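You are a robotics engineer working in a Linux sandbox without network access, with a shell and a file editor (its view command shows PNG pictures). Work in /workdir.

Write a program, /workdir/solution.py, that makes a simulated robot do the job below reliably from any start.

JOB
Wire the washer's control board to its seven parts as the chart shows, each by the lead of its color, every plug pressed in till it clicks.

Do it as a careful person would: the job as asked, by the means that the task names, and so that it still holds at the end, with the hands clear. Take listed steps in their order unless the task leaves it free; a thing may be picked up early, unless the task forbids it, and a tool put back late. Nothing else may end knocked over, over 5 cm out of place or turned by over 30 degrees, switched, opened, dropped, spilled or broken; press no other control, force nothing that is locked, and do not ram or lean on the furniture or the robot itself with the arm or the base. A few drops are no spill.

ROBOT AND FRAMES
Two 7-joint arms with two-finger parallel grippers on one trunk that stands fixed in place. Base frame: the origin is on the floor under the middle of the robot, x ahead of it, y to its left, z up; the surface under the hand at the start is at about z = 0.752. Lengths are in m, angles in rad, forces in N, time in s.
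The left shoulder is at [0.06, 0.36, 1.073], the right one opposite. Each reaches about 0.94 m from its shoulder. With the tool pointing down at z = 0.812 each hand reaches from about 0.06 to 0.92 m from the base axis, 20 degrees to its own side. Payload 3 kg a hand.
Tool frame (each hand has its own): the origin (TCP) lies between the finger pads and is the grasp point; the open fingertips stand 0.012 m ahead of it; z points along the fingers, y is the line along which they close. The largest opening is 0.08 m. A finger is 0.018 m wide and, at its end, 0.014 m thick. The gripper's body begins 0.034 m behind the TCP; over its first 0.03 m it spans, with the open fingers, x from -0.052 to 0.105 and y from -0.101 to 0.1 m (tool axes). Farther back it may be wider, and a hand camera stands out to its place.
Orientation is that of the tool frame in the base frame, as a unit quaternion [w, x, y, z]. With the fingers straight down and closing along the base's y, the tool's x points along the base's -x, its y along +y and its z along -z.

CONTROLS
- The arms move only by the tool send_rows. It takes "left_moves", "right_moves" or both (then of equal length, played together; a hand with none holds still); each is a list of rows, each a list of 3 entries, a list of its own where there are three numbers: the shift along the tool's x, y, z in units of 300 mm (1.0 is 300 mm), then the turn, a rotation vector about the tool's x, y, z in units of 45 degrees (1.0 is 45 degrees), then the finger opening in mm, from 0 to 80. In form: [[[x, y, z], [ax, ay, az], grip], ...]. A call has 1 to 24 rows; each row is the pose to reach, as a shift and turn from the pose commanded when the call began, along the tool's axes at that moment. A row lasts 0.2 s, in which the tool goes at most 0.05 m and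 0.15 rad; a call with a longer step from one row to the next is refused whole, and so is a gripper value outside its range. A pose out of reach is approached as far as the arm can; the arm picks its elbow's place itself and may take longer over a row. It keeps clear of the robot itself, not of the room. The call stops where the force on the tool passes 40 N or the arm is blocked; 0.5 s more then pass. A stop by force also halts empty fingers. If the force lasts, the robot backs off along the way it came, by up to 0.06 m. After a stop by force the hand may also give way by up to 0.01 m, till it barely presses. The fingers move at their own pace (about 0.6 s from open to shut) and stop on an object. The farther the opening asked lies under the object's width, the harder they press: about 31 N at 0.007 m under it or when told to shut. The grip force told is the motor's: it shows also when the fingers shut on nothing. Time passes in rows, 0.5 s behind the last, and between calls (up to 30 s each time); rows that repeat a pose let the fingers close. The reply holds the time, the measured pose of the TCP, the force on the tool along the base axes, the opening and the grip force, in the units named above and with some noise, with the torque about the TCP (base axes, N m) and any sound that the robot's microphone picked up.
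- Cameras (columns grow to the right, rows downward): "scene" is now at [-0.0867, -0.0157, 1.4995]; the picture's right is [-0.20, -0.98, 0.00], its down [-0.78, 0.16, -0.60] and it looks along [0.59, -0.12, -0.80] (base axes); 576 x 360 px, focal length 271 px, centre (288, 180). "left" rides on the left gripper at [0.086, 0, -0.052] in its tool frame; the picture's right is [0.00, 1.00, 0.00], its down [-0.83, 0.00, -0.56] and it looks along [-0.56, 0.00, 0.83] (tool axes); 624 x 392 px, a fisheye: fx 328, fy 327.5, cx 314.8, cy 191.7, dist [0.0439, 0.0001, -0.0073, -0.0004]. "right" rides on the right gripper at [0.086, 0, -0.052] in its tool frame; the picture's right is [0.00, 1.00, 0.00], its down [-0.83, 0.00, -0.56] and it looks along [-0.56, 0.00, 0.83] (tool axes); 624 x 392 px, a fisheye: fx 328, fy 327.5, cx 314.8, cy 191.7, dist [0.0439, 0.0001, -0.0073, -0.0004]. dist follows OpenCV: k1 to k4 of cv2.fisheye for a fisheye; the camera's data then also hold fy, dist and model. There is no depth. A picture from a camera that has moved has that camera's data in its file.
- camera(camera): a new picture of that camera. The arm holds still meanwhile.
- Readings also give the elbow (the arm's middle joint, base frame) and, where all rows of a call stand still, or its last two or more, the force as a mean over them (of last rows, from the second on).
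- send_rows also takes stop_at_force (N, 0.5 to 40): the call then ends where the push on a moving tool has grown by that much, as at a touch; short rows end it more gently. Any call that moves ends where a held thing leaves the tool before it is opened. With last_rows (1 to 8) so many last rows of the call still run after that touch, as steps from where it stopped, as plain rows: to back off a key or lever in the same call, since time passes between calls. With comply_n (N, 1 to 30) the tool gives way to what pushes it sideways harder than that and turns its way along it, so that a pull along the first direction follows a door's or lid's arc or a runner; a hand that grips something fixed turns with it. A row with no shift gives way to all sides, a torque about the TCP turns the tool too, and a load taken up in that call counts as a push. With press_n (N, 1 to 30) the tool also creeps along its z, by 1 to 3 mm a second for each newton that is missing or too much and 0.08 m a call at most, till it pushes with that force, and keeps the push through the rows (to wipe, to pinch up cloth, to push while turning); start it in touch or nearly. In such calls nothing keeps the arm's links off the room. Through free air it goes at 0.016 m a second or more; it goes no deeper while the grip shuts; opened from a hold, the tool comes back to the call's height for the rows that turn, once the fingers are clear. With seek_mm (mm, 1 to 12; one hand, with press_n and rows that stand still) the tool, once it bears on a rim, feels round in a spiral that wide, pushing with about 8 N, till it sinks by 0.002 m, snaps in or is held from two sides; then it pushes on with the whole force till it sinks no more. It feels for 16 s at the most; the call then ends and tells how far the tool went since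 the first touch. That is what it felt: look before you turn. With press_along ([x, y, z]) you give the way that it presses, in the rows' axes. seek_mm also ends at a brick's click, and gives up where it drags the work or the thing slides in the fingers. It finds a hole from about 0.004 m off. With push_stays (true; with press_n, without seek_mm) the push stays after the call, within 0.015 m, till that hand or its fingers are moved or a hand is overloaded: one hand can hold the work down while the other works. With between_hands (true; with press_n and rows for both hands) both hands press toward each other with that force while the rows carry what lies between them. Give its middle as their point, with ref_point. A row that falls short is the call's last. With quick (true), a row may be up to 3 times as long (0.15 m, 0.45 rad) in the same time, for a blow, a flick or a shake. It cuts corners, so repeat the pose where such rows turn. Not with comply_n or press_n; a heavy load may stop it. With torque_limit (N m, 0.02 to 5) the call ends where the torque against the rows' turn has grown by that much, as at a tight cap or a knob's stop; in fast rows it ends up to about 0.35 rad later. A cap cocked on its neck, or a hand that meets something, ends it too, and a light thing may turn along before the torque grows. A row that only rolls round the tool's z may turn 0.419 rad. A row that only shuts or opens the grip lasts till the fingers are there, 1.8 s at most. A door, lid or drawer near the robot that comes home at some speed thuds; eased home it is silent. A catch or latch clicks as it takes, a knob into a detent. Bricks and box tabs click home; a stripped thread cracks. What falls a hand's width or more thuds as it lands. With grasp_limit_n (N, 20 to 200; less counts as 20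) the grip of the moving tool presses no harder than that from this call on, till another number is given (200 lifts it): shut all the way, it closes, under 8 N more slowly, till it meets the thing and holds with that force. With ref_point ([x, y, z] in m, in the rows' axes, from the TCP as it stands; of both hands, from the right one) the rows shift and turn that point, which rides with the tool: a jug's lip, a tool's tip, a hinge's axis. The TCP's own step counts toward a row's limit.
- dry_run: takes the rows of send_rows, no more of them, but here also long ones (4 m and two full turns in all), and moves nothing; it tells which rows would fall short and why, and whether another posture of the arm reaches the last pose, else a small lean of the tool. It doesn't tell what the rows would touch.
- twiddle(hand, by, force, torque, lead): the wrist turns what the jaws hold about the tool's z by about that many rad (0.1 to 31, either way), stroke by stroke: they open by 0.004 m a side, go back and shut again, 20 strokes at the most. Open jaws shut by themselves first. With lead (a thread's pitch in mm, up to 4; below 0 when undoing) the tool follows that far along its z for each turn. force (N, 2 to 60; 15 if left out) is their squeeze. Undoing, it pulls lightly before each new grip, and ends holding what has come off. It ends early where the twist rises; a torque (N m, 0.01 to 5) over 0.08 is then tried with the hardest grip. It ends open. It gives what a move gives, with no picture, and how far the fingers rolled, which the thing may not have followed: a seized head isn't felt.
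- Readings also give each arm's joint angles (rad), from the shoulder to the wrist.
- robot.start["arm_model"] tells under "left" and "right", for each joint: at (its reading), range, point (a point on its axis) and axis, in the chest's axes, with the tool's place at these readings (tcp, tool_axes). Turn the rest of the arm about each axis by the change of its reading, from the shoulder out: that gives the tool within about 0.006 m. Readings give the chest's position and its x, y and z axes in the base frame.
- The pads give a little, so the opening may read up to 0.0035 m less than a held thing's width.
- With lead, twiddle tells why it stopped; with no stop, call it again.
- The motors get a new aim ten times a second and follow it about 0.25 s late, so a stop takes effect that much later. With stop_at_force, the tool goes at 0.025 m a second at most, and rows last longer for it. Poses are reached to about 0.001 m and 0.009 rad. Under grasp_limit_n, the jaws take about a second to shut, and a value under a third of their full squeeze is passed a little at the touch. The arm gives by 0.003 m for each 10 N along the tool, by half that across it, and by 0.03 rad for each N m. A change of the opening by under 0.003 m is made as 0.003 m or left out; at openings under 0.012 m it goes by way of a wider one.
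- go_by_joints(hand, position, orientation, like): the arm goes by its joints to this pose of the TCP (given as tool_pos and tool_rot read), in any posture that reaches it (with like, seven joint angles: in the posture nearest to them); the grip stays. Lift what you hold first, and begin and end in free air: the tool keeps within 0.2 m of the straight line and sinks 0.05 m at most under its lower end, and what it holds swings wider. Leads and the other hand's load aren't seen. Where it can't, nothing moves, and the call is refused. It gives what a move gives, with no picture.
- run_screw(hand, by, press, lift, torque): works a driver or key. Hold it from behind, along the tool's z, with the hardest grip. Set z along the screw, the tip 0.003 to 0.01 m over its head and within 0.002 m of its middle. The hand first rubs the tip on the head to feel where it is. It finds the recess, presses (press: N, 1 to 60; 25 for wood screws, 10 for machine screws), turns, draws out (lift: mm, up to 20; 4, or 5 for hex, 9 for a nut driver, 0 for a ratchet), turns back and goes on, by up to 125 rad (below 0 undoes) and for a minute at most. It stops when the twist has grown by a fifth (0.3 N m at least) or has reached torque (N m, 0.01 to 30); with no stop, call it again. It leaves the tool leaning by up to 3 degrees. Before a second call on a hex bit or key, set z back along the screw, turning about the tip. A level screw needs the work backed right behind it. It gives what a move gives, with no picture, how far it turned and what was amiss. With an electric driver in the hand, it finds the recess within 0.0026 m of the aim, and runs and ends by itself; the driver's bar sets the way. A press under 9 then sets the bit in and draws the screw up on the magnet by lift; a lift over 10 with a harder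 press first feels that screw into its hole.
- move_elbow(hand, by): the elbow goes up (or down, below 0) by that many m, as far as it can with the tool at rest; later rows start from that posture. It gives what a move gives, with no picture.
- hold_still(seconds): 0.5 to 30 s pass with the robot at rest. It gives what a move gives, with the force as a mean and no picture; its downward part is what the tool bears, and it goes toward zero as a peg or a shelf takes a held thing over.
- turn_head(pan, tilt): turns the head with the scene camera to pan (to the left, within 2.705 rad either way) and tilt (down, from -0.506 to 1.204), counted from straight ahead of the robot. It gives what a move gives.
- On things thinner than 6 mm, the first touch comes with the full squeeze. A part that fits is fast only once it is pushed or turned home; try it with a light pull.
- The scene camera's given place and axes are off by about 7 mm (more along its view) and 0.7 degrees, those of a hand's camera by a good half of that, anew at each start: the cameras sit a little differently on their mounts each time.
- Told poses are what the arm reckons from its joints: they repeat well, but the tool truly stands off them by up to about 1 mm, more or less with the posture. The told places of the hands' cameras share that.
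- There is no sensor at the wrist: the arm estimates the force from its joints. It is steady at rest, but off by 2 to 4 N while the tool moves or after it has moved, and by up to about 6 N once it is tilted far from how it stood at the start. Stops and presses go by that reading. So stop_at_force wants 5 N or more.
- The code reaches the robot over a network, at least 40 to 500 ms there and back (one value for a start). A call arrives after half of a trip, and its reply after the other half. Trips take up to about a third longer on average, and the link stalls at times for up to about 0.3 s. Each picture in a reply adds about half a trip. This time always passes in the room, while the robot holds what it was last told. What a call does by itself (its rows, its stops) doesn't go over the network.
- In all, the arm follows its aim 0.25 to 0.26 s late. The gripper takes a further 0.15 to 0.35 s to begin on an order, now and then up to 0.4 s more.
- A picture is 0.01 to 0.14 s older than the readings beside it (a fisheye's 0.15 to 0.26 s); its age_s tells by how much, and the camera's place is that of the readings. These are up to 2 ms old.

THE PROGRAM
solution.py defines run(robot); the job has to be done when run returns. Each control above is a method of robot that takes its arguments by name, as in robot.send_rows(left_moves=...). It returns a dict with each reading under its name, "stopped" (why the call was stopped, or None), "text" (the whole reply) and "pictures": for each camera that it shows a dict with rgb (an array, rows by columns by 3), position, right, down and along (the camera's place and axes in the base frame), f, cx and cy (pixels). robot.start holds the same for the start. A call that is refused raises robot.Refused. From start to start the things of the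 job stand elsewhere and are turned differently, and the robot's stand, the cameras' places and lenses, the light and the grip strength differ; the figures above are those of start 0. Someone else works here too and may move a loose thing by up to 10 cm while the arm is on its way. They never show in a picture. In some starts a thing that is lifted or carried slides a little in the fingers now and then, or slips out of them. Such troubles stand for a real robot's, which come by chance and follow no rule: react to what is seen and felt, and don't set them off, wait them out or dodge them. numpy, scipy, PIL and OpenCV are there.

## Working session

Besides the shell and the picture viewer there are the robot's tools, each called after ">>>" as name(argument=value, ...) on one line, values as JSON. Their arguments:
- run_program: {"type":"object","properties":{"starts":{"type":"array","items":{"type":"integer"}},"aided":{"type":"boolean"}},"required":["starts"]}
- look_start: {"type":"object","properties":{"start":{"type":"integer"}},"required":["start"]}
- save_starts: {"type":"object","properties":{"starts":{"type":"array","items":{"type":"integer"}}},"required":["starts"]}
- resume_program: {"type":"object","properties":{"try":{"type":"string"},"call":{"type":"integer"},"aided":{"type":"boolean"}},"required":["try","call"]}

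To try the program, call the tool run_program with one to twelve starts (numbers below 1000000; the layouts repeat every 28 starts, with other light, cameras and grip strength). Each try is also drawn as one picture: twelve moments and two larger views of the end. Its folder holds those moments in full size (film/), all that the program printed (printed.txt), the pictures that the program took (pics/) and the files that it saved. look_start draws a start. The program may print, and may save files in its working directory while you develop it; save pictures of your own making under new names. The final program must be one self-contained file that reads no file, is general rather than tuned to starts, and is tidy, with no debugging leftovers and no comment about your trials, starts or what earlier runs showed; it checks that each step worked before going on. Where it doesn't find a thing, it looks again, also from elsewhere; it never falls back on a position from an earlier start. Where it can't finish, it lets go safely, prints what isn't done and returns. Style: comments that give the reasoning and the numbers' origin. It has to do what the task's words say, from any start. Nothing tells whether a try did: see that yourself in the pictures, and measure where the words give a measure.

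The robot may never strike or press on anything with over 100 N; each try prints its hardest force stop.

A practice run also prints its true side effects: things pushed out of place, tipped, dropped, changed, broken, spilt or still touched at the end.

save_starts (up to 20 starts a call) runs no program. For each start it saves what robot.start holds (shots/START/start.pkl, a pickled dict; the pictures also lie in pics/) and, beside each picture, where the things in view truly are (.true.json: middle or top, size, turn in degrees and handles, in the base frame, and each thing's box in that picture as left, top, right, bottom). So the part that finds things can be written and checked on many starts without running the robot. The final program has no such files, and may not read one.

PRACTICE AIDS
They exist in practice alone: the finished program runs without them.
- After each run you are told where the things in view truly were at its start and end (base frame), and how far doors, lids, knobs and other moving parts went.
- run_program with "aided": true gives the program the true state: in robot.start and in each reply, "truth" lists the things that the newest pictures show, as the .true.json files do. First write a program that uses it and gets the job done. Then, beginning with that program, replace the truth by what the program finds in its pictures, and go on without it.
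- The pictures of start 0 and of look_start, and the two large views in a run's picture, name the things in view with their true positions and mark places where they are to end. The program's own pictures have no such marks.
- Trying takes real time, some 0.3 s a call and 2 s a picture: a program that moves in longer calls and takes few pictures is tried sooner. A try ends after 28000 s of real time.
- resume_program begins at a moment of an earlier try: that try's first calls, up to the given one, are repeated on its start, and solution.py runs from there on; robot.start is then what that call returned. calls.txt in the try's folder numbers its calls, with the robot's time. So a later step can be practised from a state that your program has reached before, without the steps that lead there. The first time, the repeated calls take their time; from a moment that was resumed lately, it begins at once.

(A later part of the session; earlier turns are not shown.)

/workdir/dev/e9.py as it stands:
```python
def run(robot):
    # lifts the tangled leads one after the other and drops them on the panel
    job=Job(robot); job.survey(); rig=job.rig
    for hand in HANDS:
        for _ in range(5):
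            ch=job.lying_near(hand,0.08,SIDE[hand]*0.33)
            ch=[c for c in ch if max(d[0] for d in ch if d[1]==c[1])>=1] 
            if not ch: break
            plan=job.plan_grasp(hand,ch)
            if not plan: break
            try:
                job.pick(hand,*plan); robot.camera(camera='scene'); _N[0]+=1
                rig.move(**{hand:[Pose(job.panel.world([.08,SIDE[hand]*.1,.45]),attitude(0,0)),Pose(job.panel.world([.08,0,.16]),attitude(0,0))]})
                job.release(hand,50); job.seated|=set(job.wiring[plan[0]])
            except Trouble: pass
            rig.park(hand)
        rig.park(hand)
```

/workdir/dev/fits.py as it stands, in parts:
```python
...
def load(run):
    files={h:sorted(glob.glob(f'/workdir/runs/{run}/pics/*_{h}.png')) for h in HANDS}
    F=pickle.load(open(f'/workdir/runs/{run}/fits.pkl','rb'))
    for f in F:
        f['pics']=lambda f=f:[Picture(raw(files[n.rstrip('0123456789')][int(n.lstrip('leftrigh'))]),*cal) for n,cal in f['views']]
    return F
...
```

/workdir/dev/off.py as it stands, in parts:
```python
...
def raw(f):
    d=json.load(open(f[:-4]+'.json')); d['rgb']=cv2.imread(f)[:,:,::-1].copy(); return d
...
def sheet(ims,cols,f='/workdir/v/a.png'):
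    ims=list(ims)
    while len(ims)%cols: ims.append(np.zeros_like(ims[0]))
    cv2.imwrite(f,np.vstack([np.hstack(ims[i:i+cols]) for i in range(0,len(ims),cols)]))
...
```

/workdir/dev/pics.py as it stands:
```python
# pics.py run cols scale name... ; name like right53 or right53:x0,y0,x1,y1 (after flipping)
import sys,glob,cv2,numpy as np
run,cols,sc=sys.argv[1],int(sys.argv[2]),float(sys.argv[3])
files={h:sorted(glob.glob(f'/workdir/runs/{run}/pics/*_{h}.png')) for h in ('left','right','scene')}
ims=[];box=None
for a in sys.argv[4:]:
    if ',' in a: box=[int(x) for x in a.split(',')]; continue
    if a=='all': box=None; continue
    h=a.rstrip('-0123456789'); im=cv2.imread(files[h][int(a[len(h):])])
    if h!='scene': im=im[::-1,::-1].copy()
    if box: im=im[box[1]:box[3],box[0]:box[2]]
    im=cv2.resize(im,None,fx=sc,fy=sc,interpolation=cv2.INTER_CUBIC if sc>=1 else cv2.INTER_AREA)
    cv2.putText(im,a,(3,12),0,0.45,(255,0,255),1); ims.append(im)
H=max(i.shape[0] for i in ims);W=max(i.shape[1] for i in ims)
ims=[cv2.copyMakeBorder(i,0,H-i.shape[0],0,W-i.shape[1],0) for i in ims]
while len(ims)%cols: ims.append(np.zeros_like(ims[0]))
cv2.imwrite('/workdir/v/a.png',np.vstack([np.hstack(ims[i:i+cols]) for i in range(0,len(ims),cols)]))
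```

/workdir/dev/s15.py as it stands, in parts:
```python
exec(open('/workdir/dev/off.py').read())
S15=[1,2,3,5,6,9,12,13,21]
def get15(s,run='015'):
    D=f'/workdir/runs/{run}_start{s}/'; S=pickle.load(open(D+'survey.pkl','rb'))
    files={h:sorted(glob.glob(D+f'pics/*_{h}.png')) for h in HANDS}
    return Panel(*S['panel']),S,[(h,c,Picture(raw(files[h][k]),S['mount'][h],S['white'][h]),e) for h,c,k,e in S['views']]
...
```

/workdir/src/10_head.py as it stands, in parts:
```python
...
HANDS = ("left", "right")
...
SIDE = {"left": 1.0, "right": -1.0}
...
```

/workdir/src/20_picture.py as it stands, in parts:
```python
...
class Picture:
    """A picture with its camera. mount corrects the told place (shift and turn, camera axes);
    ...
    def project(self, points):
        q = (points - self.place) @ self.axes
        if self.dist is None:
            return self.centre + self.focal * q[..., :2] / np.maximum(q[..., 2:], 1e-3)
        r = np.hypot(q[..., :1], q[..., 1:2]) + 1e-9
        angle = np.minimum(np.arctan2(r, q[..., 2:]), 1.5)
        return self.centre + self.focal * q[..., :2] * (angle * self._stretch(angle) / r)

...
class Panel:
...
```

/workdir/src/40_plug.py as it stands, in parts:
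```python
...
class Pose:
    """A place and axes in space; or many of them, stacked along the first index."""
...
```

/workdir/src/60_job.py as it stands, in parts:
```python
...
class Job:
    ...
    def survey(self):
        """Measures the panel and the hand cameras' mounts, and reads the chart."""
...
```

>>> run_program(starts=[0,1,2,12,13,21])

```text
start 0: the program ran to its end; ended at 168 s after 83 calls; force stops 0; side effects: none; picture: runs/016_start0/film.png
truly, at the start (base frame, m): yellow lead middle [0.547, 0.31, 0.745]; yellow plug middle [0.547, 0.206, 0.748], turned -78.0 degrees; yellow plug middle [0.586, 0.215, 0.748], turned -138.0 degrees; red lead middle [0.578, -0.47, 0.743]; red plug middle [0.507, -0.392, 0.748], turned -65.0 degrees; red plug middle [0.544, -0.373, 0.748], turned -66.0 degrees; purple lead middle [0.377, -0.509, 0.743]; purple plug middle [0.342, -0.411, 0.748], turned -82.0 degrees; purple plug middle [0.383, -0.405, 0.748], turned -79.0 degrees; blue lead middle [0.355, 0.284, 0.743]; blue plug middle [0.365, 0.181, 0.748], turned -75.0 degrees; blue plug middle [0.405, 0.193, 0.748], turned -72.0 degrees; green lead middle [0.725, 0.278, 0.743]; green plug middle [0.656, 0.2, 0.748], turned -119.0 degrees; green plug middle [0.692, 0.179, 0.748], turned -123.0 degrees; orange lead middle [0.521, 0.31, 0.744]
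truly, at the end (base frame, m): yellow lead middle [0.571, 0.322, 0.743]; yellow plug middle [0.539, 0.226, 0.748], turned -96.0 degrees; yellow plug middle [0.585, 0.217, 0.748], turned -72.0 degrees; red lead middle [0.578, -0.47, 0.743]; red plug middle [0.507, -0.392, 0.748], turned -65.0 degrees; red plug middle [0.544, -0.373, 0.748], turned -66.0 degrees; purple lead middle [0.377, -0.509, 0.743]; purple plug middle [0.342, -0.411, 0.748], turned -82.0 degrees; purple plug middle [0.383, -0.405, 0.748], turned -79.0 degrees; blue lead middle [0.355, 0.284, 0.743]; blue plug middle [0.365, 0.181, 0.748], turned -75.0 degrees; blue plug middle [0.405, 0.193, 0.748], turned -72.0 degrees; green lead middle [0.725, 0.278, 0.743]; green plug middle [0.656, 0.2, 0.748], turned -119.0 degrees; green plug middle [0.692, 0.179, 0.748], turned -123.0 degrees; orange lead middle [0.659, -0.111, 0.763]

start 1: the program ran to its end; ended at 216 s after 132 calls; force stops 0; side effects: none; picture: runs/016_start1/film.png
truly, at the start (base frame, m): yellow lead middle [0.674, 0.418, 0.743]; yellow plug middle [0.63, 0.324, 0.748], turned -103.0 degrees; yellow plug middle [0.671, 0.315, 0.748], turned -101.0 degrees; red lead middle [0.541, -0.405, 0.745]; red plug middle [0.575, -0.307, 0.748], turned -123.0 degrees; red plug middle [0.612, -0.329, 0.748], turned -119.0 degrees; purple lead middle [0.545, -0.396, 0.744]; purple plug middle [0.478, -0.318, 0.748], turned -64.0 degrees; purple plug middle [0.516, -0.295, 0.748], turned 118.0 degrees; blue lead middle [0.516, 0.375, 0.743]; blue plug middle [0.462, 0.287, 0.748], turned -112.0 degrees; blue plug middle [0.501, 0.272, 0.748], turned -109.0 degrees; green lead middle [0.863, 0.367, 0.743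]; green plug middle [0.803, 0.282, 0.748], turned -112.0 degrees; green plug middle [0.842, 0.265, 0.748], turned -116.0 degrees; orange lead middle [0.592, 0.371, 0.743]
truly, at the end (base frame, m): yellow lead middle [0.674, 0.418, 0.743]; yellow plug middle [0.63, 0.324, 0.748], turned -103.0 degrees; yellow plug middle [0.671, 0.315, 0.748], turned -101.0 degrees; red lead middle [0.715, -0.098, 0.789]; red plug middle [0.701, 0.019, 0.807], turned -66.0 degrees; red plug middle [0.652, -0.039, 0.765], turned -81.0 degrees; purple lead middle [0.647, -0.018, 0.795]; purple plug middle [0.681, -0.095, 0.76], turned -168.0 degrees; purple plug middle [0.651, -0.112, 0.76], turned 174.0 degrees; blue lead middle [0.516, 0.375, 0.743]; blue plug middle [0.462, 0.287, 0.748], turned -112.0 degrees; blue plug middle [0.501, 0.272, 0.748], turned -109.0 degrees; green lead middle [0.863, 0.367, 0.743]; green plug middle [0.803, 0.282, 0.748], turned -112.0 degrees; green plug middle [0.842, 0.265, 0.748], turned -116.0 degrees; orange lead middle [0.592, 0.371, 0.743]

start 2: the program ran to its end; ended at 187 s after 107 calls; force stops 0; side effects: none; picture: runs/016_start2/film.png
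truly, at the start (base frame, m): yellow lead middle [0.604, 0.376, 0.743]; yellow plug middle [0.573, 0.277, 0.748], turned -95.0 degrees; yellow plug middle [0.615, 0.273, 0.748], turned -93.0 degrees; red lead middle [0.602, -0.466, 0.744]; red plug middle [0.546, -0.378, 0.748], turned -28.0 degrees; red plug middle [0.585, -0.364, 0.748], turned -69.0 degrees; purple lead middle [0.376, -0.392, 0.743]; purple plug middle [0.4, -0.291, 0.748], turned -115.0 degrees; purple plug middle [0.438, -0.309, 0.748], turned -84.0 degrees; blue lead middle [0.445, 0.347, 0.744]; blue plug middle [0.396, 0.261, 0.748], turned -113.0 degrees; blue plug middle [0.433, 0.24, 0.748], turned -106.0 degrees; green lead middle [0.769, 0.325, 0.743]; green plug middle [0.721, 0.233, 0.748], turned -104.0 degrees; green plug middle [0.762, 0.221, 0.748], turned -108.0 degrees; orange lead middle [0.474, 0.338, 0.744]
truly, at the end (base frame, m): yellow lead middle [0.604, 0.376, 0.743]; yellow plug middle [0.573, 0.277, 0.748], turned -95.0 degrees; yellow plug middle [0.615, 0.273, 0.748], turned -93.0 degrees; red lead middle [0.58, -0.473, 0.743]; red plug middle [0.546, -0.378, 0.748], turned -76.0 degrees; red plug middle [0.585, -0.367, 0.748], turned -94.0 degrees; purple lead middle [0.376, -0.392, 0.743]; purple plug middle [0.4, -0.291, 0.748], turned -115.0 degrees; purple plug middle [0.438, -0.309, 0.748], turned -84.0 degrees; blue lead middle [0.45, 0.36, 0.743]; blue plug middle [0.4, 0.264, 0.748], turned -127.0 degrees; blue plug middle [0.447, 0.26, 0.748], turned -103.0 degrees; green lead middle [0.769, 0.325, 0.743]; green plug middle [0.721, 0.233, 0.748], turned -104.0 degrees; green plug middle [0.762, 0.221, 0.748], turned -108.0 degrees; orange lead middle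 [0.706, -0.073, 0.801]

start 12: the program ran to its end; ended at 359 s after 195 calls; force stops 0; side effects: none; picture: runs/016_start12/film.png
truly, at the start (base frame, m): yellow lead middle [0.662, 0.325, 0.744]; yellow plug middle [0.635, 0.229, 0.748], turned -74.0 degrees; yellow plug middle [0.677, 0.219, 0.748], turned -52.0 degrees; red lead middle [0.654, -0.475, 0.745]; red plug middle [0.583, -0.397, 0.748], turned -58.0 degrees; red plug middle [0.62, -0.379, 0.748], turned -63.0 degrees; purple lead middle [0.491, -0.483, 0.743]; purple plug middle [0.459, -0.384, 0.748], turned -84.0 degrees; purple plug middle [0.501, -0.38, 0.748], turned -81.0 degrees; blue lead middle [0.467, 0.281, 0.743]; blue plug middle [0.438, 0.182, 0.748], turned -98.0 degrees; blue plug middle [0.479, 0.178, 0.748], turned -94.0 degrees; green lead middle [0.7, 0.335, 0.744]; green plug middle [0.721, 0.233, 0.748], turned -69.0 degrees; green plug middle [0.753, 0.247, 0.748], turned -52.0 degrees; orange lead middle [0.548, 0.292, 0.743]
truly, at the end (base frame, m): yellow lead middle [0.732, -0.107, 0.765]; yellow plug middle [0.659, -0.071, 0.761], turned -173.0 degrees; yellow plug middle [0.654, -0.036, 0.761], turned -125.0 degrees; red lead middle [0.745, -0.431, 0.759]; red plug middle [0.675, -0.438, 0.754], turned -26.0 degrees; red plug middle [0.646, -0.406, 0.751], turned -107.0 degrees; purple lead middle [0.491, -0.483, 0.743]; purple plug middle [0.459, -0.384, 0.748], turned -84.0 degrees; purple plug middle [0.501, -0.38, 0.748], turned -81.0 degrees; blue lead middle [0.467, 0.281, 0.743]; blue plug middle [0.438, 0.182, 0.748], turned -98.0 degrees; blue plug middle [0.479, 0.178, 0.748], turned -94.0 degrees; green lead middle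 [0.754, -0.086, 0.764]; green plug middle [0.662, -0.134, 0.761], turned 54.0 degrees; green plug middle [0.671, -0.107, 0.768], turned 131.0 degrees; orange lead middle [0.548, 0.292, 0.743]

start 13: the program ran to its end; ended at 195 s after 123 calls; force stops 0; side effects: none; picture: runs/016_start13/film.png
truly, at the start (base frame, m): yellow lead middle [0.614, 0.312, 0.744]; yellow plug middle [0.586, 0.222, 0.748], turned -103.0 degrees; yellow plug middle [0.622, 0.201, 0.748], turned -89.0 degrees; red lead middle [0.567, -0.503, 0.743]; red plug middle [0.53, -0.407, 0.748], turned -78.0 degrees; red plug middle [0.57, -0.399, 0.748], turned -95.0 degrees; purple lead middle [0.4, -0.421, 0.743]; purple plug middle [0.39, -0.317, 0.748], turned -96.0 degrees; purple plug middle [0.432, -0.322, 0.748], turned -93.0 degrees; blue lead middle [0.441, 0.297, 0.744]; blue plug middle [0.397, 0.201, 0.748], turned -120.0 degrees; blue plug middle [0.442, 0.195, 0.748], turned -104.0 degrees; green lead middle [0.644, 0.309, 0.745]; green plug middle [0.677, 0.204, 0.748], turned -165.0 degrees; green plug middle [0.706, 0.236, 0.748], turned -73.0 degrees; orange lead middle [0.445, 0.208, 0.743]
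truly, at the end (base frame, m): yellow lead middle [0.687, 0.397, 0.757]; yellow plug middle [0.629, 0.311, 0.748], turned 153.0 degrees; yellow plug middle [0.67, 0.3, 0.749], turned 170.0 degrees; red lead middle [0.686, -0.086, 0.808]; red plug middle [0.638, -0.128, 0.763], turned 86.0 degrees; red plug middle [0.584, -0.099, 0.766], turned 62.0 degrees; purple lead middle [0.4, -0.421, 0.743]; purple plug middle [0.39, -0.317, 0.748], turned -96.0 degrees; purple plug middle [0.432, -0.322, 0.748], turned -93.0 degrees; blue lead middle [0.636, 0.052, 0.786]; blue plug middle [0.638, 0.145, 0.749], turned 0.0 degrees; blue plug middle [0.616, 0.146, 0.751], turned 15.0 degrees; green lead middle [0.661, -0.086, 0.78]; green plug middle [0.612, 0.034, 0.765], turned -163.0 degrees; green plug middle [0.568, -0.12, 0.763], turned -139.0 degrees; orange lead middle [0.678, -0.158, 0.785]

start 21: the program ran to its end; ended at 146 s after 82 calls; force stops 0; side effects: none; picture: runs/016_start21/film.png
truly, at the start (base frame, m): yellow lead middle [0.582, 0.285, 0.744]; yellow plug middle [0.588, 0.186, 0.748], turned -51.0 degrees; yellow plug middle [0.627, 0.189, 0.748], turned 17.0 degrees; red lead middle [0.53, -0.493, 0.743]; red plug middle [0.541, -0.39, 0.748], turned -110.0 degrees; red plug middle [0.581, -0.403, 0.748], turned -111.0 degrees; purple lead middle [0.46, -0.515, 0.743]; purple plug middle [0.427, -0.416, 0.748], turned -83.0 degrees; purple plug middle [0.468, -0.411, 0.748], turned -80.0 degrees; blue lead middle [0.411, 0.313, 0.743]; blue plug middle [0.426, 0.21, 0.748], turned -73.0 degrees; blue plug middle [0.466, 0.224, 0.748], turned -69.0 degrees; green lead middle [0.768, 0.234, 0.743]; green plug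 middle [0.765, 0.13, 0.748], turned -79.0 degrees; green plug middle [0.806, 0.137, 0.748], turned -83.0 degrees; orange lead middle [0.532, 0.269, 0.744]
truly, at the end (base frame, m): yellow lead middle [0.71, -0.078, 0.775]; yellow plug middle [0.62, -0.072, 0.76], turned 88.0 degrees; yellow plug middle [0.623, -0.109, 0.762], turned 151.0 degrees; red lead middle [0.53, -0.493, 0.743]; red plug middle [0.541, -0.39, 0.748], turned -110.0 degrees; red plug middle [0.581, -0.403, 0.748], turned -111.0 degrees; purple lead middle [0.46, -0.515, 0.743]; purple plug middle [0.427, -0.416, 0.748], turned -83.0 degrees; purple plug middle [0.468, -0.411, 0.748], turned -80.0 degrees; blue lead middle [0.411, 0.313, 0.743]; blue plug middle [0.426, 0.21, 0.748], turned -73.0 degrees; blue plug middle [0.466, 0.224, 0.748], turned -69.0 degrees; green lead middle [0.768, 0.234, 0.743]; green plug middle [0.765, 0.13, 0.748], turned -79.0 degrees; green plug middle [0.806, 0.137, 0.748], turned -83.0 degrees; orange lead middle [0.559, 0.268, 0.743]
```

```bash
cd /workdir
for s in 0 1 2 12 13 21; do echo == $s; grep -E " plan |TROUBLE|thud|fell short" runs/016_start$s/log.txt | sed 's/array//g; s/  */ /g' | cut -c1-130; done
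```

```text
== 0
 90.5 #46 plan ('orange', ([0.4651, 0.2336, 4.4139]), ([0.006 , 0.0166, 0.7854])) dry runs 1
 120.0 #60 send_rows ['l'] stopped: None heard: thud [ 0. 2. -1.] [-2. -0. -2.] []
== 1
 88.2 #56 plan ('red', ([ 0.6085, -0.3354, 1.0291]), ([0.006 , 0.0166, 0.7854])) dry runs 1
 113.9 #70 send_rows ['r'] stopped: None heard: thud [-0. 1. -1.] [1. 1. 1.] []
 127.3 #79 plan ('purple', ([ 0.5283, -0.2941, 2.318 ]), ([0.006 , 0.0166, 0.7854])) dry runs 1
 135.4 #84 TROUBLE in take : something lies in the fingers' way
 135.4 #84 TROUBLE in pick : something lies in the fingers' way
 148.6 #93 plan ('black', ([ 0.6559, -0.2737, 1.2717]), ([0.006 , 0.0166, 0.7854])) dry runs 1
 180.7 #112 plan ('purple', ([ 0.5296, -0.2952, 2.2398]), ([0.006 , 0.0166, 0.7854])) dry runs 1
 205.7 #126 send_rows ['r'] stopped: None heard: thud [ 1. -1. -1.] [ 0. -1. -0.] []
== 2
 76.3 #45 plan ('orange', ([0.5162, 0.2565, 4.9312]), ([0.006 , 0.0166, 0.7854])) dry runs 1
 103.5 #59 send_rows ['l'] stopped: None heard: thud [ 0. -1. 0.] [ 1. 1. -1.] []
 138.5 #80 plan ('black', ([ 0.6729, -0.3528, 0.9894]), ([0.006 , 0.0166, 0.7854])) dry runs 1
 168.8 #96 send_rows ['r'] stopped: None heard: thud [-1. -1. -1.] [ 1. -2. -0.] []
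== 12
 17.8 #9 play left miss [ 0.8 22.7 -6.5] [-0.033 -0.016 0.168] [-1.1, -0.3, 0.4] [0.653, 1.127, 0.117, 0.48, 0.169, 1.731, 0.867] 
 83.1 #46 plan ('yellow', ([0.6356, 0.2351, 4.6864]), ([0.006 , 0.0166, 0.7854])) dry runs 1
 109.6 #60 send_rows ['l'] stopped: None heard: thud [-0. 1. 1.] [ 1. -3. 0.] []
 129.6 #71 plan ('green', ([0.7291, 0.1732, 2.0171]), None) dry runs 1
 134.0 #73 TROUBLE in take : the plug is no longer where it was
 134.0 #73 TROUBLE in pick : the plug is no longer where it was
 153.4 #84 plan ('green', ([0.7281, 0.1726, 1.9644]), None) dry runs 1
 184.1 #99 send_rows ['l'] stopped: None heard: thud [-0. -1. -0.] [ 2. -2. 0.] []
 215.6 #118 plan ('red', ([ 0.5868, -0.4034, 2.1179]), ([0.006 , 0.0166, 0.7854])) dry runs 1
 232.9 #126 play right miss [-11.1 16.6 -0.8] [-0.004 -0.001 -0.001] [-0.6, -2.7, 0.6] [-0.447, 1.016, -0.058, 0.433, 0.513, 2.248
 232.9 #126 TROUBLE in pick : the right hand fell short by 0.020 m and 0.00 rad
 250.6 #136 plan ('black', ([ 0.6793, -0.3716, 1.3487]), ([0.006 , 0.0166, 0.7854])) dry runs 1
 261.1 #141 TROUBLE in take : something lies in the fingers' way
 261.1 #141 TROUBLE in pick : something lies in the fingers' way
 280.8 #152 plan ('red', ([ 0.6799, -0.431 , 4.1281]), None) dry runs 1
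 290.4 #157 TROUBLE in take : something lies in the fingers' way
 290.4 #157 TROUBLE in pick : something lies in the fingers' way
 307.6 #168 plan ('black', ([ 0.7083, -0.3852, 7.2775]), ([0.006 , 0.0166, 0.7854])) dry runs 1
 319.4 #174 TROUBLE in take : something lies in the fingers' way
 319.4 #174 TROUBLE in pick : something lies in the fingers' way
 338.9 #185 plan ('black', ([ 0.6775, -0.3727, 1.3187]), ([0.006 , 0.0166, 0.7854])) dry runs 1
 349.5 #190 TROUBLE in take : something lies in the fingers' way
 349.5 #190 TROUBLE in pick : something lies in the fingers' way
== 13
 69.0 #45 plan ('green', ([0.704 , 0.2412, 5.1273]), ([0.006 , 0.0166, 0.7854])) dry runs 1
 93.1 #59 send_rows ['l'] stopped: None heard: thud [0. 0. 1.] [-0. 1. 1.] []
 110.2 #70 plan ('orange', ([0.3964, 0.1267, 4.365 ]), ([0.006 , 0.0166, 0.7854])) dry runs 1
 156.2 #98 plan ('red', ([ 0.5713, -0.4061, 1.6228]), ([0.006 , 0.0166, 0.7854])) dry runs 1
 178.7 #112 send_rows ['r'] stopped: None heard: thud [-0. -1. 0.] [ 1. 0. -0.] []
== 21
 79.0 #45 plan ('yellow', ([0.6258, 0.1949, 5.023 ]), ([0.006 , 0.0166, 0.7854])) dry runs 1
 106.3 #59 send_rows ['l'] stopped: None heard: thud [ 0. -0. -1.] [ 1. 0. -0.] []
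```

```bash
cd /workdir && cat > dev/runs.py <<'EOF'
exec(open('/workdir/dev/off.py').read())
def getrun(run):
    D=f'/workdir/runs/{run}/'; S=pickle.load(open(D+'survey.pkl','rb')); L=pickle.load(open(D+'pics.pkl','rb'))
    files={h:sorted(glob.glob(D+f'pics/*_{h}.png')) for h in HANDS}
    out=[]
    for name,who,colour,n,cal,poses in L:
        h=name.rstrip('0123456789')
        out.append(dict(name=name,hand=h,who=who,colour=colour,n=n,poses={k:Pose(*v) for k,v in poses.items()},pic=lambda h=h,name=name,cal=cal:Picture(raw(files[h][int(name[len(h):])]),*cal)))
    return Panel(*S['panel']),S,out
def patch(p,point,size=200,px=200,label=''):
    uv=p.project(np.asarray(point,float)); im=cv2.getRectSubPix(p.data['rgb'][:,:,::-1].copy(),(px,px),tuple(uv.tolist()))[::-1,::-1]
    im=cv2.resize(im,(size,size),interpolation=cv2.INTER_AREA if size<px else cv2.INTER_CUBIC); cv2.putText(im,label,(2,11),0,.4,(255,0,255)); return im
EOF
cat > dev/t23.py <<'EOF'
exec(open('dev/runs.py').read())
ims=[]
for s in (0,1,2,12,13,21):
    panel,S,L=getrun(f'016_start{s}')
    P=[l for l in L if l['who']=='pick']
    for k in range(0,len(P)-2,3):
        for l in P[k:k+3]:
            t=l['poses'][l['hand']]
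            ims.append(patch(l['pic'](),t.place+[-.02,SIDE[l['hand']]*.03,-.32],150,220,f"{s} {l['colour']} {l['name']}"))
sheet(ims,9)
EOF
python3 dev/t23.py
```

```text
(no output)
```

View /workdir/v/a.png

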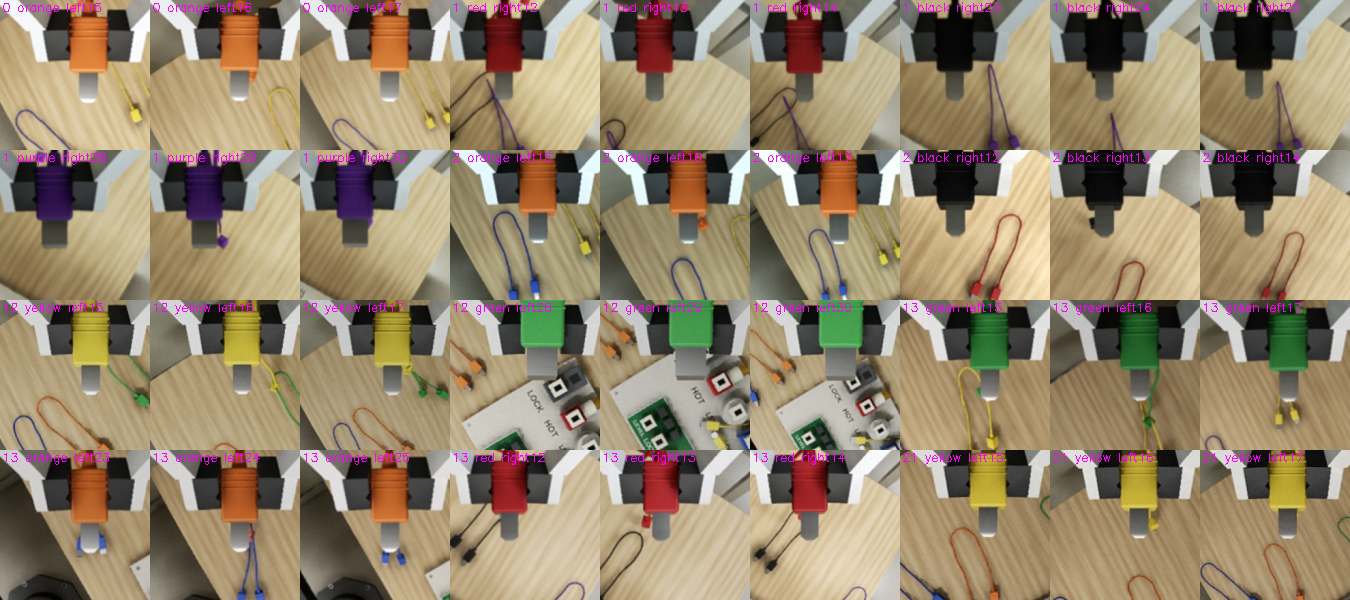

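```bash
cd /workdir && wc -l src/* dev/*.py && cat src/10_head* src/20_picture*
```

```text
   66 src/10_head.py
  170 src/20_picture.py
   24 src/30_colour.py
   34 src/35_chart.py
  137 src/40_plug.py
  123 src/50_rig.py
   97 src/60_job.py
  102 src/62_table.py
   92 src/64_hands.py
   71 src/66_plugging.py
   66 src/68_order.py
   59 dev/base.py
    5 dev/cache9.py
   33 dev/cam.py
   80 dev/debug.py
   18 dev/e1.py
   24 dev/e2.py
   30 dev/e3.py
   43 dev/e4.py
   20 dev/e5.py
   28 dev/e6.py
    9 dev/e7.py
   12 dev/e8.py
   17 dev/e9.py
   15 dev/fits.py
   13 dev/mont.py
   48 dev/off.py
   17 dev/pics.py
   12 dev/reach.py
   12 dev/runs.py
    9 dev/s15.py
   29 dev/t1.py
    8 dev/t10.py
   14 dev/t11.py
   11 dev/t12.py
    9 dev/t13.py
   28 dev/t14.py
   13 dev/t15.py
   16 dev/t16.py
    7 dev/t17.py
   10 dev/t18.py
    8 dev/t19.py
   37 dev/t2.py
    9 dev/t20.py
   39 dev/t21.py
   14 dev/t22.py
   10 dev/t23.py
   15 dev/t3.py
   26 dev/t4.py
   14 dev/t5.py
   17 dev/t6.py
   23 dev/t7.py
    7 dev/t8.py
   12 dev/t9.py
 1862 total
"""Wires a washer's control board to its seven parts.

The leads lie flat, the sockets face up, and a hand cannot take a lying plug from behind. So:
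one hand takes a plug at a slant; the other holds its metal nose like a vise while the first
takes it anew from behind; the second plug now hangs free and the other hand takes it there.
The first plug goes in, the second is straightened in the same way and goes in too.
"""
from collections import Counter

import cv2
import numpy as np
from scipy.optimize import least_squares, linear_sum_assignment
from scipy.spatial.transform import Rotation

HANDS = ("left", "right")
OTHER = {"left": "right", "right": "left"}
SIDE = {"left": 1.0, "right": -1.0}
X, Y, Z = np.eye(3)

# The panel, as measured with the hand cameras. Its frame: the origin lies on the table under the
# board's middle socket, x points to the row of parts and y to the left. Sockets 0 to 6 are the
# board's and 7 to 13 the parts', each row from left to right; the places are the holes' mouths.
SOCKETS = np.array([[0.0, 0.042 * (3 - i), 0.039] for i in range(7)]
                   + [[0.155, 0.062 * (3 - i), 0.0586] for i in range(7)])
TABLE_Z = 0.74          # a first value only: the survey measures it from the sockets

# The plug, measured likewise. Its frame: the origin is the middle of the body's front face,
# z points along the nose and x along the nose's wide side.
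BODY, BODY_LENGTH = 0.016, 0.023
NOSE_WIDE, NOSE_NARROW, NOSE_LENGTH = 0.012, 0.008, 0.014


def rad(degrees):
    return np.radians(degrees)


def turn(vector):
    """The rotation matrix of a rotation vector, or of each in an array."""
    return Rotation.from_rotvec(vector).as_matrix()


def turn_vector(matrix):
    return Rotation.from_matrix(matrix).as_rotvec()


def unit(v):
    return v / (np.linalg.norm(v, axis=-1, keepdims=True) + 1e-12)


def attitude(yaw, pitch):
    """Tool axes, by degrees. At (0, 0) the fingers point down and the camera is on the robot's
    side; a positive pitch swings the fingers ahead and the camera down."""
    return turn(rad(yaw) * Z) @ turn(-rad(pitch) * Y) @ np.diag([-1.0, 1.0, -1.0])


def search(score, start, spread, rounds=12, count=200):
    """The parameters with the best score, by drawing clouds that close in on their best tenth.
    score takes an array of parameter rows and the share of the rounds that is done."""
    random = np.random.default_rng(0)
    best, cloud = np.array(start, float), np.diag(np.square(spread))
    for k in range(rounds):
        tried = random.multivariate_normal(best, cloud, count)
        tried[0] = best
        top = tried[np.argsort(-score(tried, k / (rounds - 1)))[:count // 10]]
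        best, cloud = top.mean(0), 0.75 * np.cov(top.T) + 0.35 * cloud
    return best


# ---------------------------------------------------------------------------- pictures

class Picture:
    """A picture with its camera. mount corrects the told place (shift and turn, camera axes);
    white is the colour that this camera gives to grey things."""

    def __init__(self, data, mount=np.zeros(6), white=np.ones(3)):
        self.data = data
        self.rgb = data["rgb"].astype(np.float32) / white.astype(np.float32)
        self.size = np.array(self.rgb.shape[1::-1])
        u, _, vt = np.linalg.svd(np.stack([data["right"], data["down"], data["along"]], 1))
        self.told = np.array(data["position"]), u @ vt
        self.focal = np.array([data["f"], data.get("fy", data["f"])])
        self.centre = np.array([data["cx"], data["cy"]])
        self.dist = data.get("dist")
        self.set_mount(mount)

    def set_mount(self, mount):
        place, axes = self.told
        self.place, self.axes = place + axes @ mount[:3], axes @ turn(mount[3:])

    def _stretch(self, angle):
        k, a2 = self.dist, angle * angle
        return 1 + a2 * (k[0] + a2 * (k[1] + a2 * (k[2] + a2 * k[3])))

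    def project(self, points):
        q = (points - self.place) @ self.axes
        if self.dist is None:
            return self.centre + self.focal * q[..., :2] / np.maximum(q[..., 2:], 1e-3)
        r = np.hypot(q[..., :1], q[..., 1:2]) + 1e-9
        angle = np.minimum(np.arctan2(r, q[..., 2:]), 1.5)
        return self.centre + self.focal * q[..., :2] * (angle * self._stretch(angle) / r)

    def ray(self, pixels):
        xy = (np.asarray(pixels, float) - self.centre) / self.focal
        r = np.linalg.norm(xy, axis=-1, keepdims=True) + 1e-9
        if self.dist is None:
            angle = np.arctan(r)
        else:
            angle = r
            for _ in range(6):
                angle = r / self._stretch(angle)
        return np.concatenate([xy * np.sin(angle) / r, np.cos(angle)], -1) @ self.axes.T

    def at_height(self, pixels, z):
        d = self.ray(pixels)
        return self.place + d * (z - self.place[2]) / d[..., 2:]

    def shows(self, points, margin=2):
        uv = self.project(points)
        return np.all((uv > margin) & (uv < self.size - 1 - margin), -1)

    def at(self, points, image=None):
        """What the picture (or an image derived from it) shows at these points in space."""
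        return sample(self.rgb if image is None else image, self.project(points))


def sample(image, pixels):
    flat = pixels.reshape(-1, 2).astype(np.float32)
    count = len(flat)
    # cv2.remap takes only maps with sides under 32767, so the list is folded into rows.
    flat = np.concatenate([flat, np.zeros((-count % 512, 2), np.float32)]).reshape(-1, 512, 2)
    values = cv2.remap(image, flat, None, cv2.INTER_LINEAR, borderMode=cv2.BORDER_REPLICATE)
    return values.reshape((-1,) + image.shape[2:])[:count].reshape(pixels.shape[:-1] + image.shape[2:])


def level_grid(xs, ys, z):
    gx, gy = np.meshgrid(xs, ys, indexing="ij")
    return np.stack([gx, gy, np.full_like(gx, z)], -1)


def ramp(value, low, high):
    return np.clip((value - low) / (high - low), 0, 1)


# ---------------------------------------------------------------------------- the panel

class Panel:
    def __init__(self, x, y, z, yaw):
        self.values = np.array([x, y, z, yaw])
        self.origin, self.axes, self.yaw = self.values[:3], turn(yaw * Z), np.degrees(yaw)
        self.sockets = self.world(SOCKETS)

    def world(self, local):
        return self.origin + np.asarray(local, float) @ self.axes.T

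    def local(self, points):
        return (points - self.origin) @ self.axes


def find_panel(picture):
    """The panel's rough place, from the pattern of 14 dark holes in white blocks, and how many
    holes' worth of that pattern were seen there."""
    step = 0.002
    xs, ys = np.arange(0.15, 1.0, step), np.arange(-0.6, 0.6, step)
    holes = []
    for z in SOCKETS[[0, 7], 2]:
        light = np.log(picture.at(level_grid(xs, ys, TABLE_Z + z)).min(-1) + 20)
        smooth = cv2.blur(light, (3, 3))
        rim = np.min([np.roll(smooth, s, (0, 1)) for s in ((0, 4), (0, -4), (4, 0), (-5, 0))], 0)
        holes.append(cv2.dilate(ramp(rim - cv2.blur(light, (3, 4)), 0, 0.5), np.ones((3, 3))))
    best, panel = -1.0, None
    for yaw in rad(np.arange(-40, 41)):
        shifts = np.round(SOCKETS @ turn(yaw * Z).T / step).astype(int)
        score = sum(np.roll(holes[k // 7], -s[:2], (0, 1)) for k, s in enumerate(shifts))
        score = cv2.blur(score, (2, 2))
        i, j = np.unravel_index(score.argmax(), score.shape)
        if score[i, j] > best:
            best, panel = score[i, j], Panel(xs[i], ys[j], TABLE_Z, yaw)
    return panel, best


def hole_pixel(picture, guess):
    """The pixel of the middle of the hole that lies within 8 mm of guess, or None."""
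    span = np.arange(-24, 25) * 0.0004
    patch = level_grid(span, span, 0.0)
    for _ in range(5):
        if not picture.shows(guess + patch[::48, ::48]).all():
            return None
        grey = picture.at(guess + patch).mean(-1)
        dark, light = np.percentile(grey, [5, 75])
        if light < 1.6 * dark + 10:
            return None
        weight = ramp(grey, (dark + 5 * light) / 6 * 0.8 + dark * 0.2, (5 * dark + light) / 6)
        guess = guess + np.average(patch.reshape(-1, 3), 0, weight.ravel())
    # The hole measures 9 by 12.5 mm; anything dark at the patch's rim is something in the way.
    clear = max(weight[[0, -1]].max(), weight[:, [0, -1]].max()) < 0.4
    return picture.project(guess) if clear and 80 < weight.sum() * 0.16 < 150 else None


def calibrate(views, panel):
    """Fits the panel's place and both cameras' mounts to the holes in all views at once.
    Returns None if too few holes were seen, or if they miss their places by over a pixel."""
    seen = []
    for hand in HANDS:
        for picture in views[hand]:
            # The mount's error may put the holes 1 cm off, so each view is first matched alone.
            span = np.arange(-10, 11) * 0.002
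            shifts = level_grid(span, span, 0.0).reshape(-1, 1, 3)
            light = np.log(cv2.GaussianBlur(picture.rgb.min(-1), (0, 0), 1.5) + 20)
            places = panel.sockets + shifts
            rim = np.min([picture.at(places + d, light) for d in (X * 0.009, X * -0.009, Y * 0.008, Y * -0.008)], 0)
            shift = shifts[np.clip(rim - picture.at(places, light), 0, 1).sum(1).argmax(), 0]
            pixels = {k: hole_pixel(picture, s + shift) for k, s in enumerate(panel.sockets)}
            found = [k for k in pixels if pixels[k] is not None]
            if len(found) >= 5:
                seen.append((hand, picture, found, np.array([pixels[k] for k in found])))
    if min(sum(s[0] == hand for s in seen) for hand in HANDS) < 3:
        return None

    def misses(x):
        sockets, rows = Panel(*x[:4]).sockets, []
        for hand, picture, found, pixels in seen:
            picture.set_mount(x[4:10] if hand == "left" else x[10:])
            rows.append((picture.project(sockets[found]) - pixels).ravel())
        return np.concatenate(rows)

    fit = least_squares(misses, np.r_[panel.values, np.zeros(12)], x_scale=0.001, loss="soft_l1", f_scale=0.5)
    if np.median(abs(fit.fun)) > 1:
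        return None
    return Panel(*fit.x[:4]), {"left": fit.x[4:10], "right": fit.x[10:]}


def white_of(picture, panel):
    """This camera's colour for the grey plate, read on the bare strip between the rows."""
    strip = panel.world(level_grid(np.linspace(0.06, 0.085, 6), np.linspace(-0.15, 0.15, 30), 0.01))
    colour = np.median(picture.at(strip).reshape(-1, 3), 0)
    return colour / colour.mean()
```

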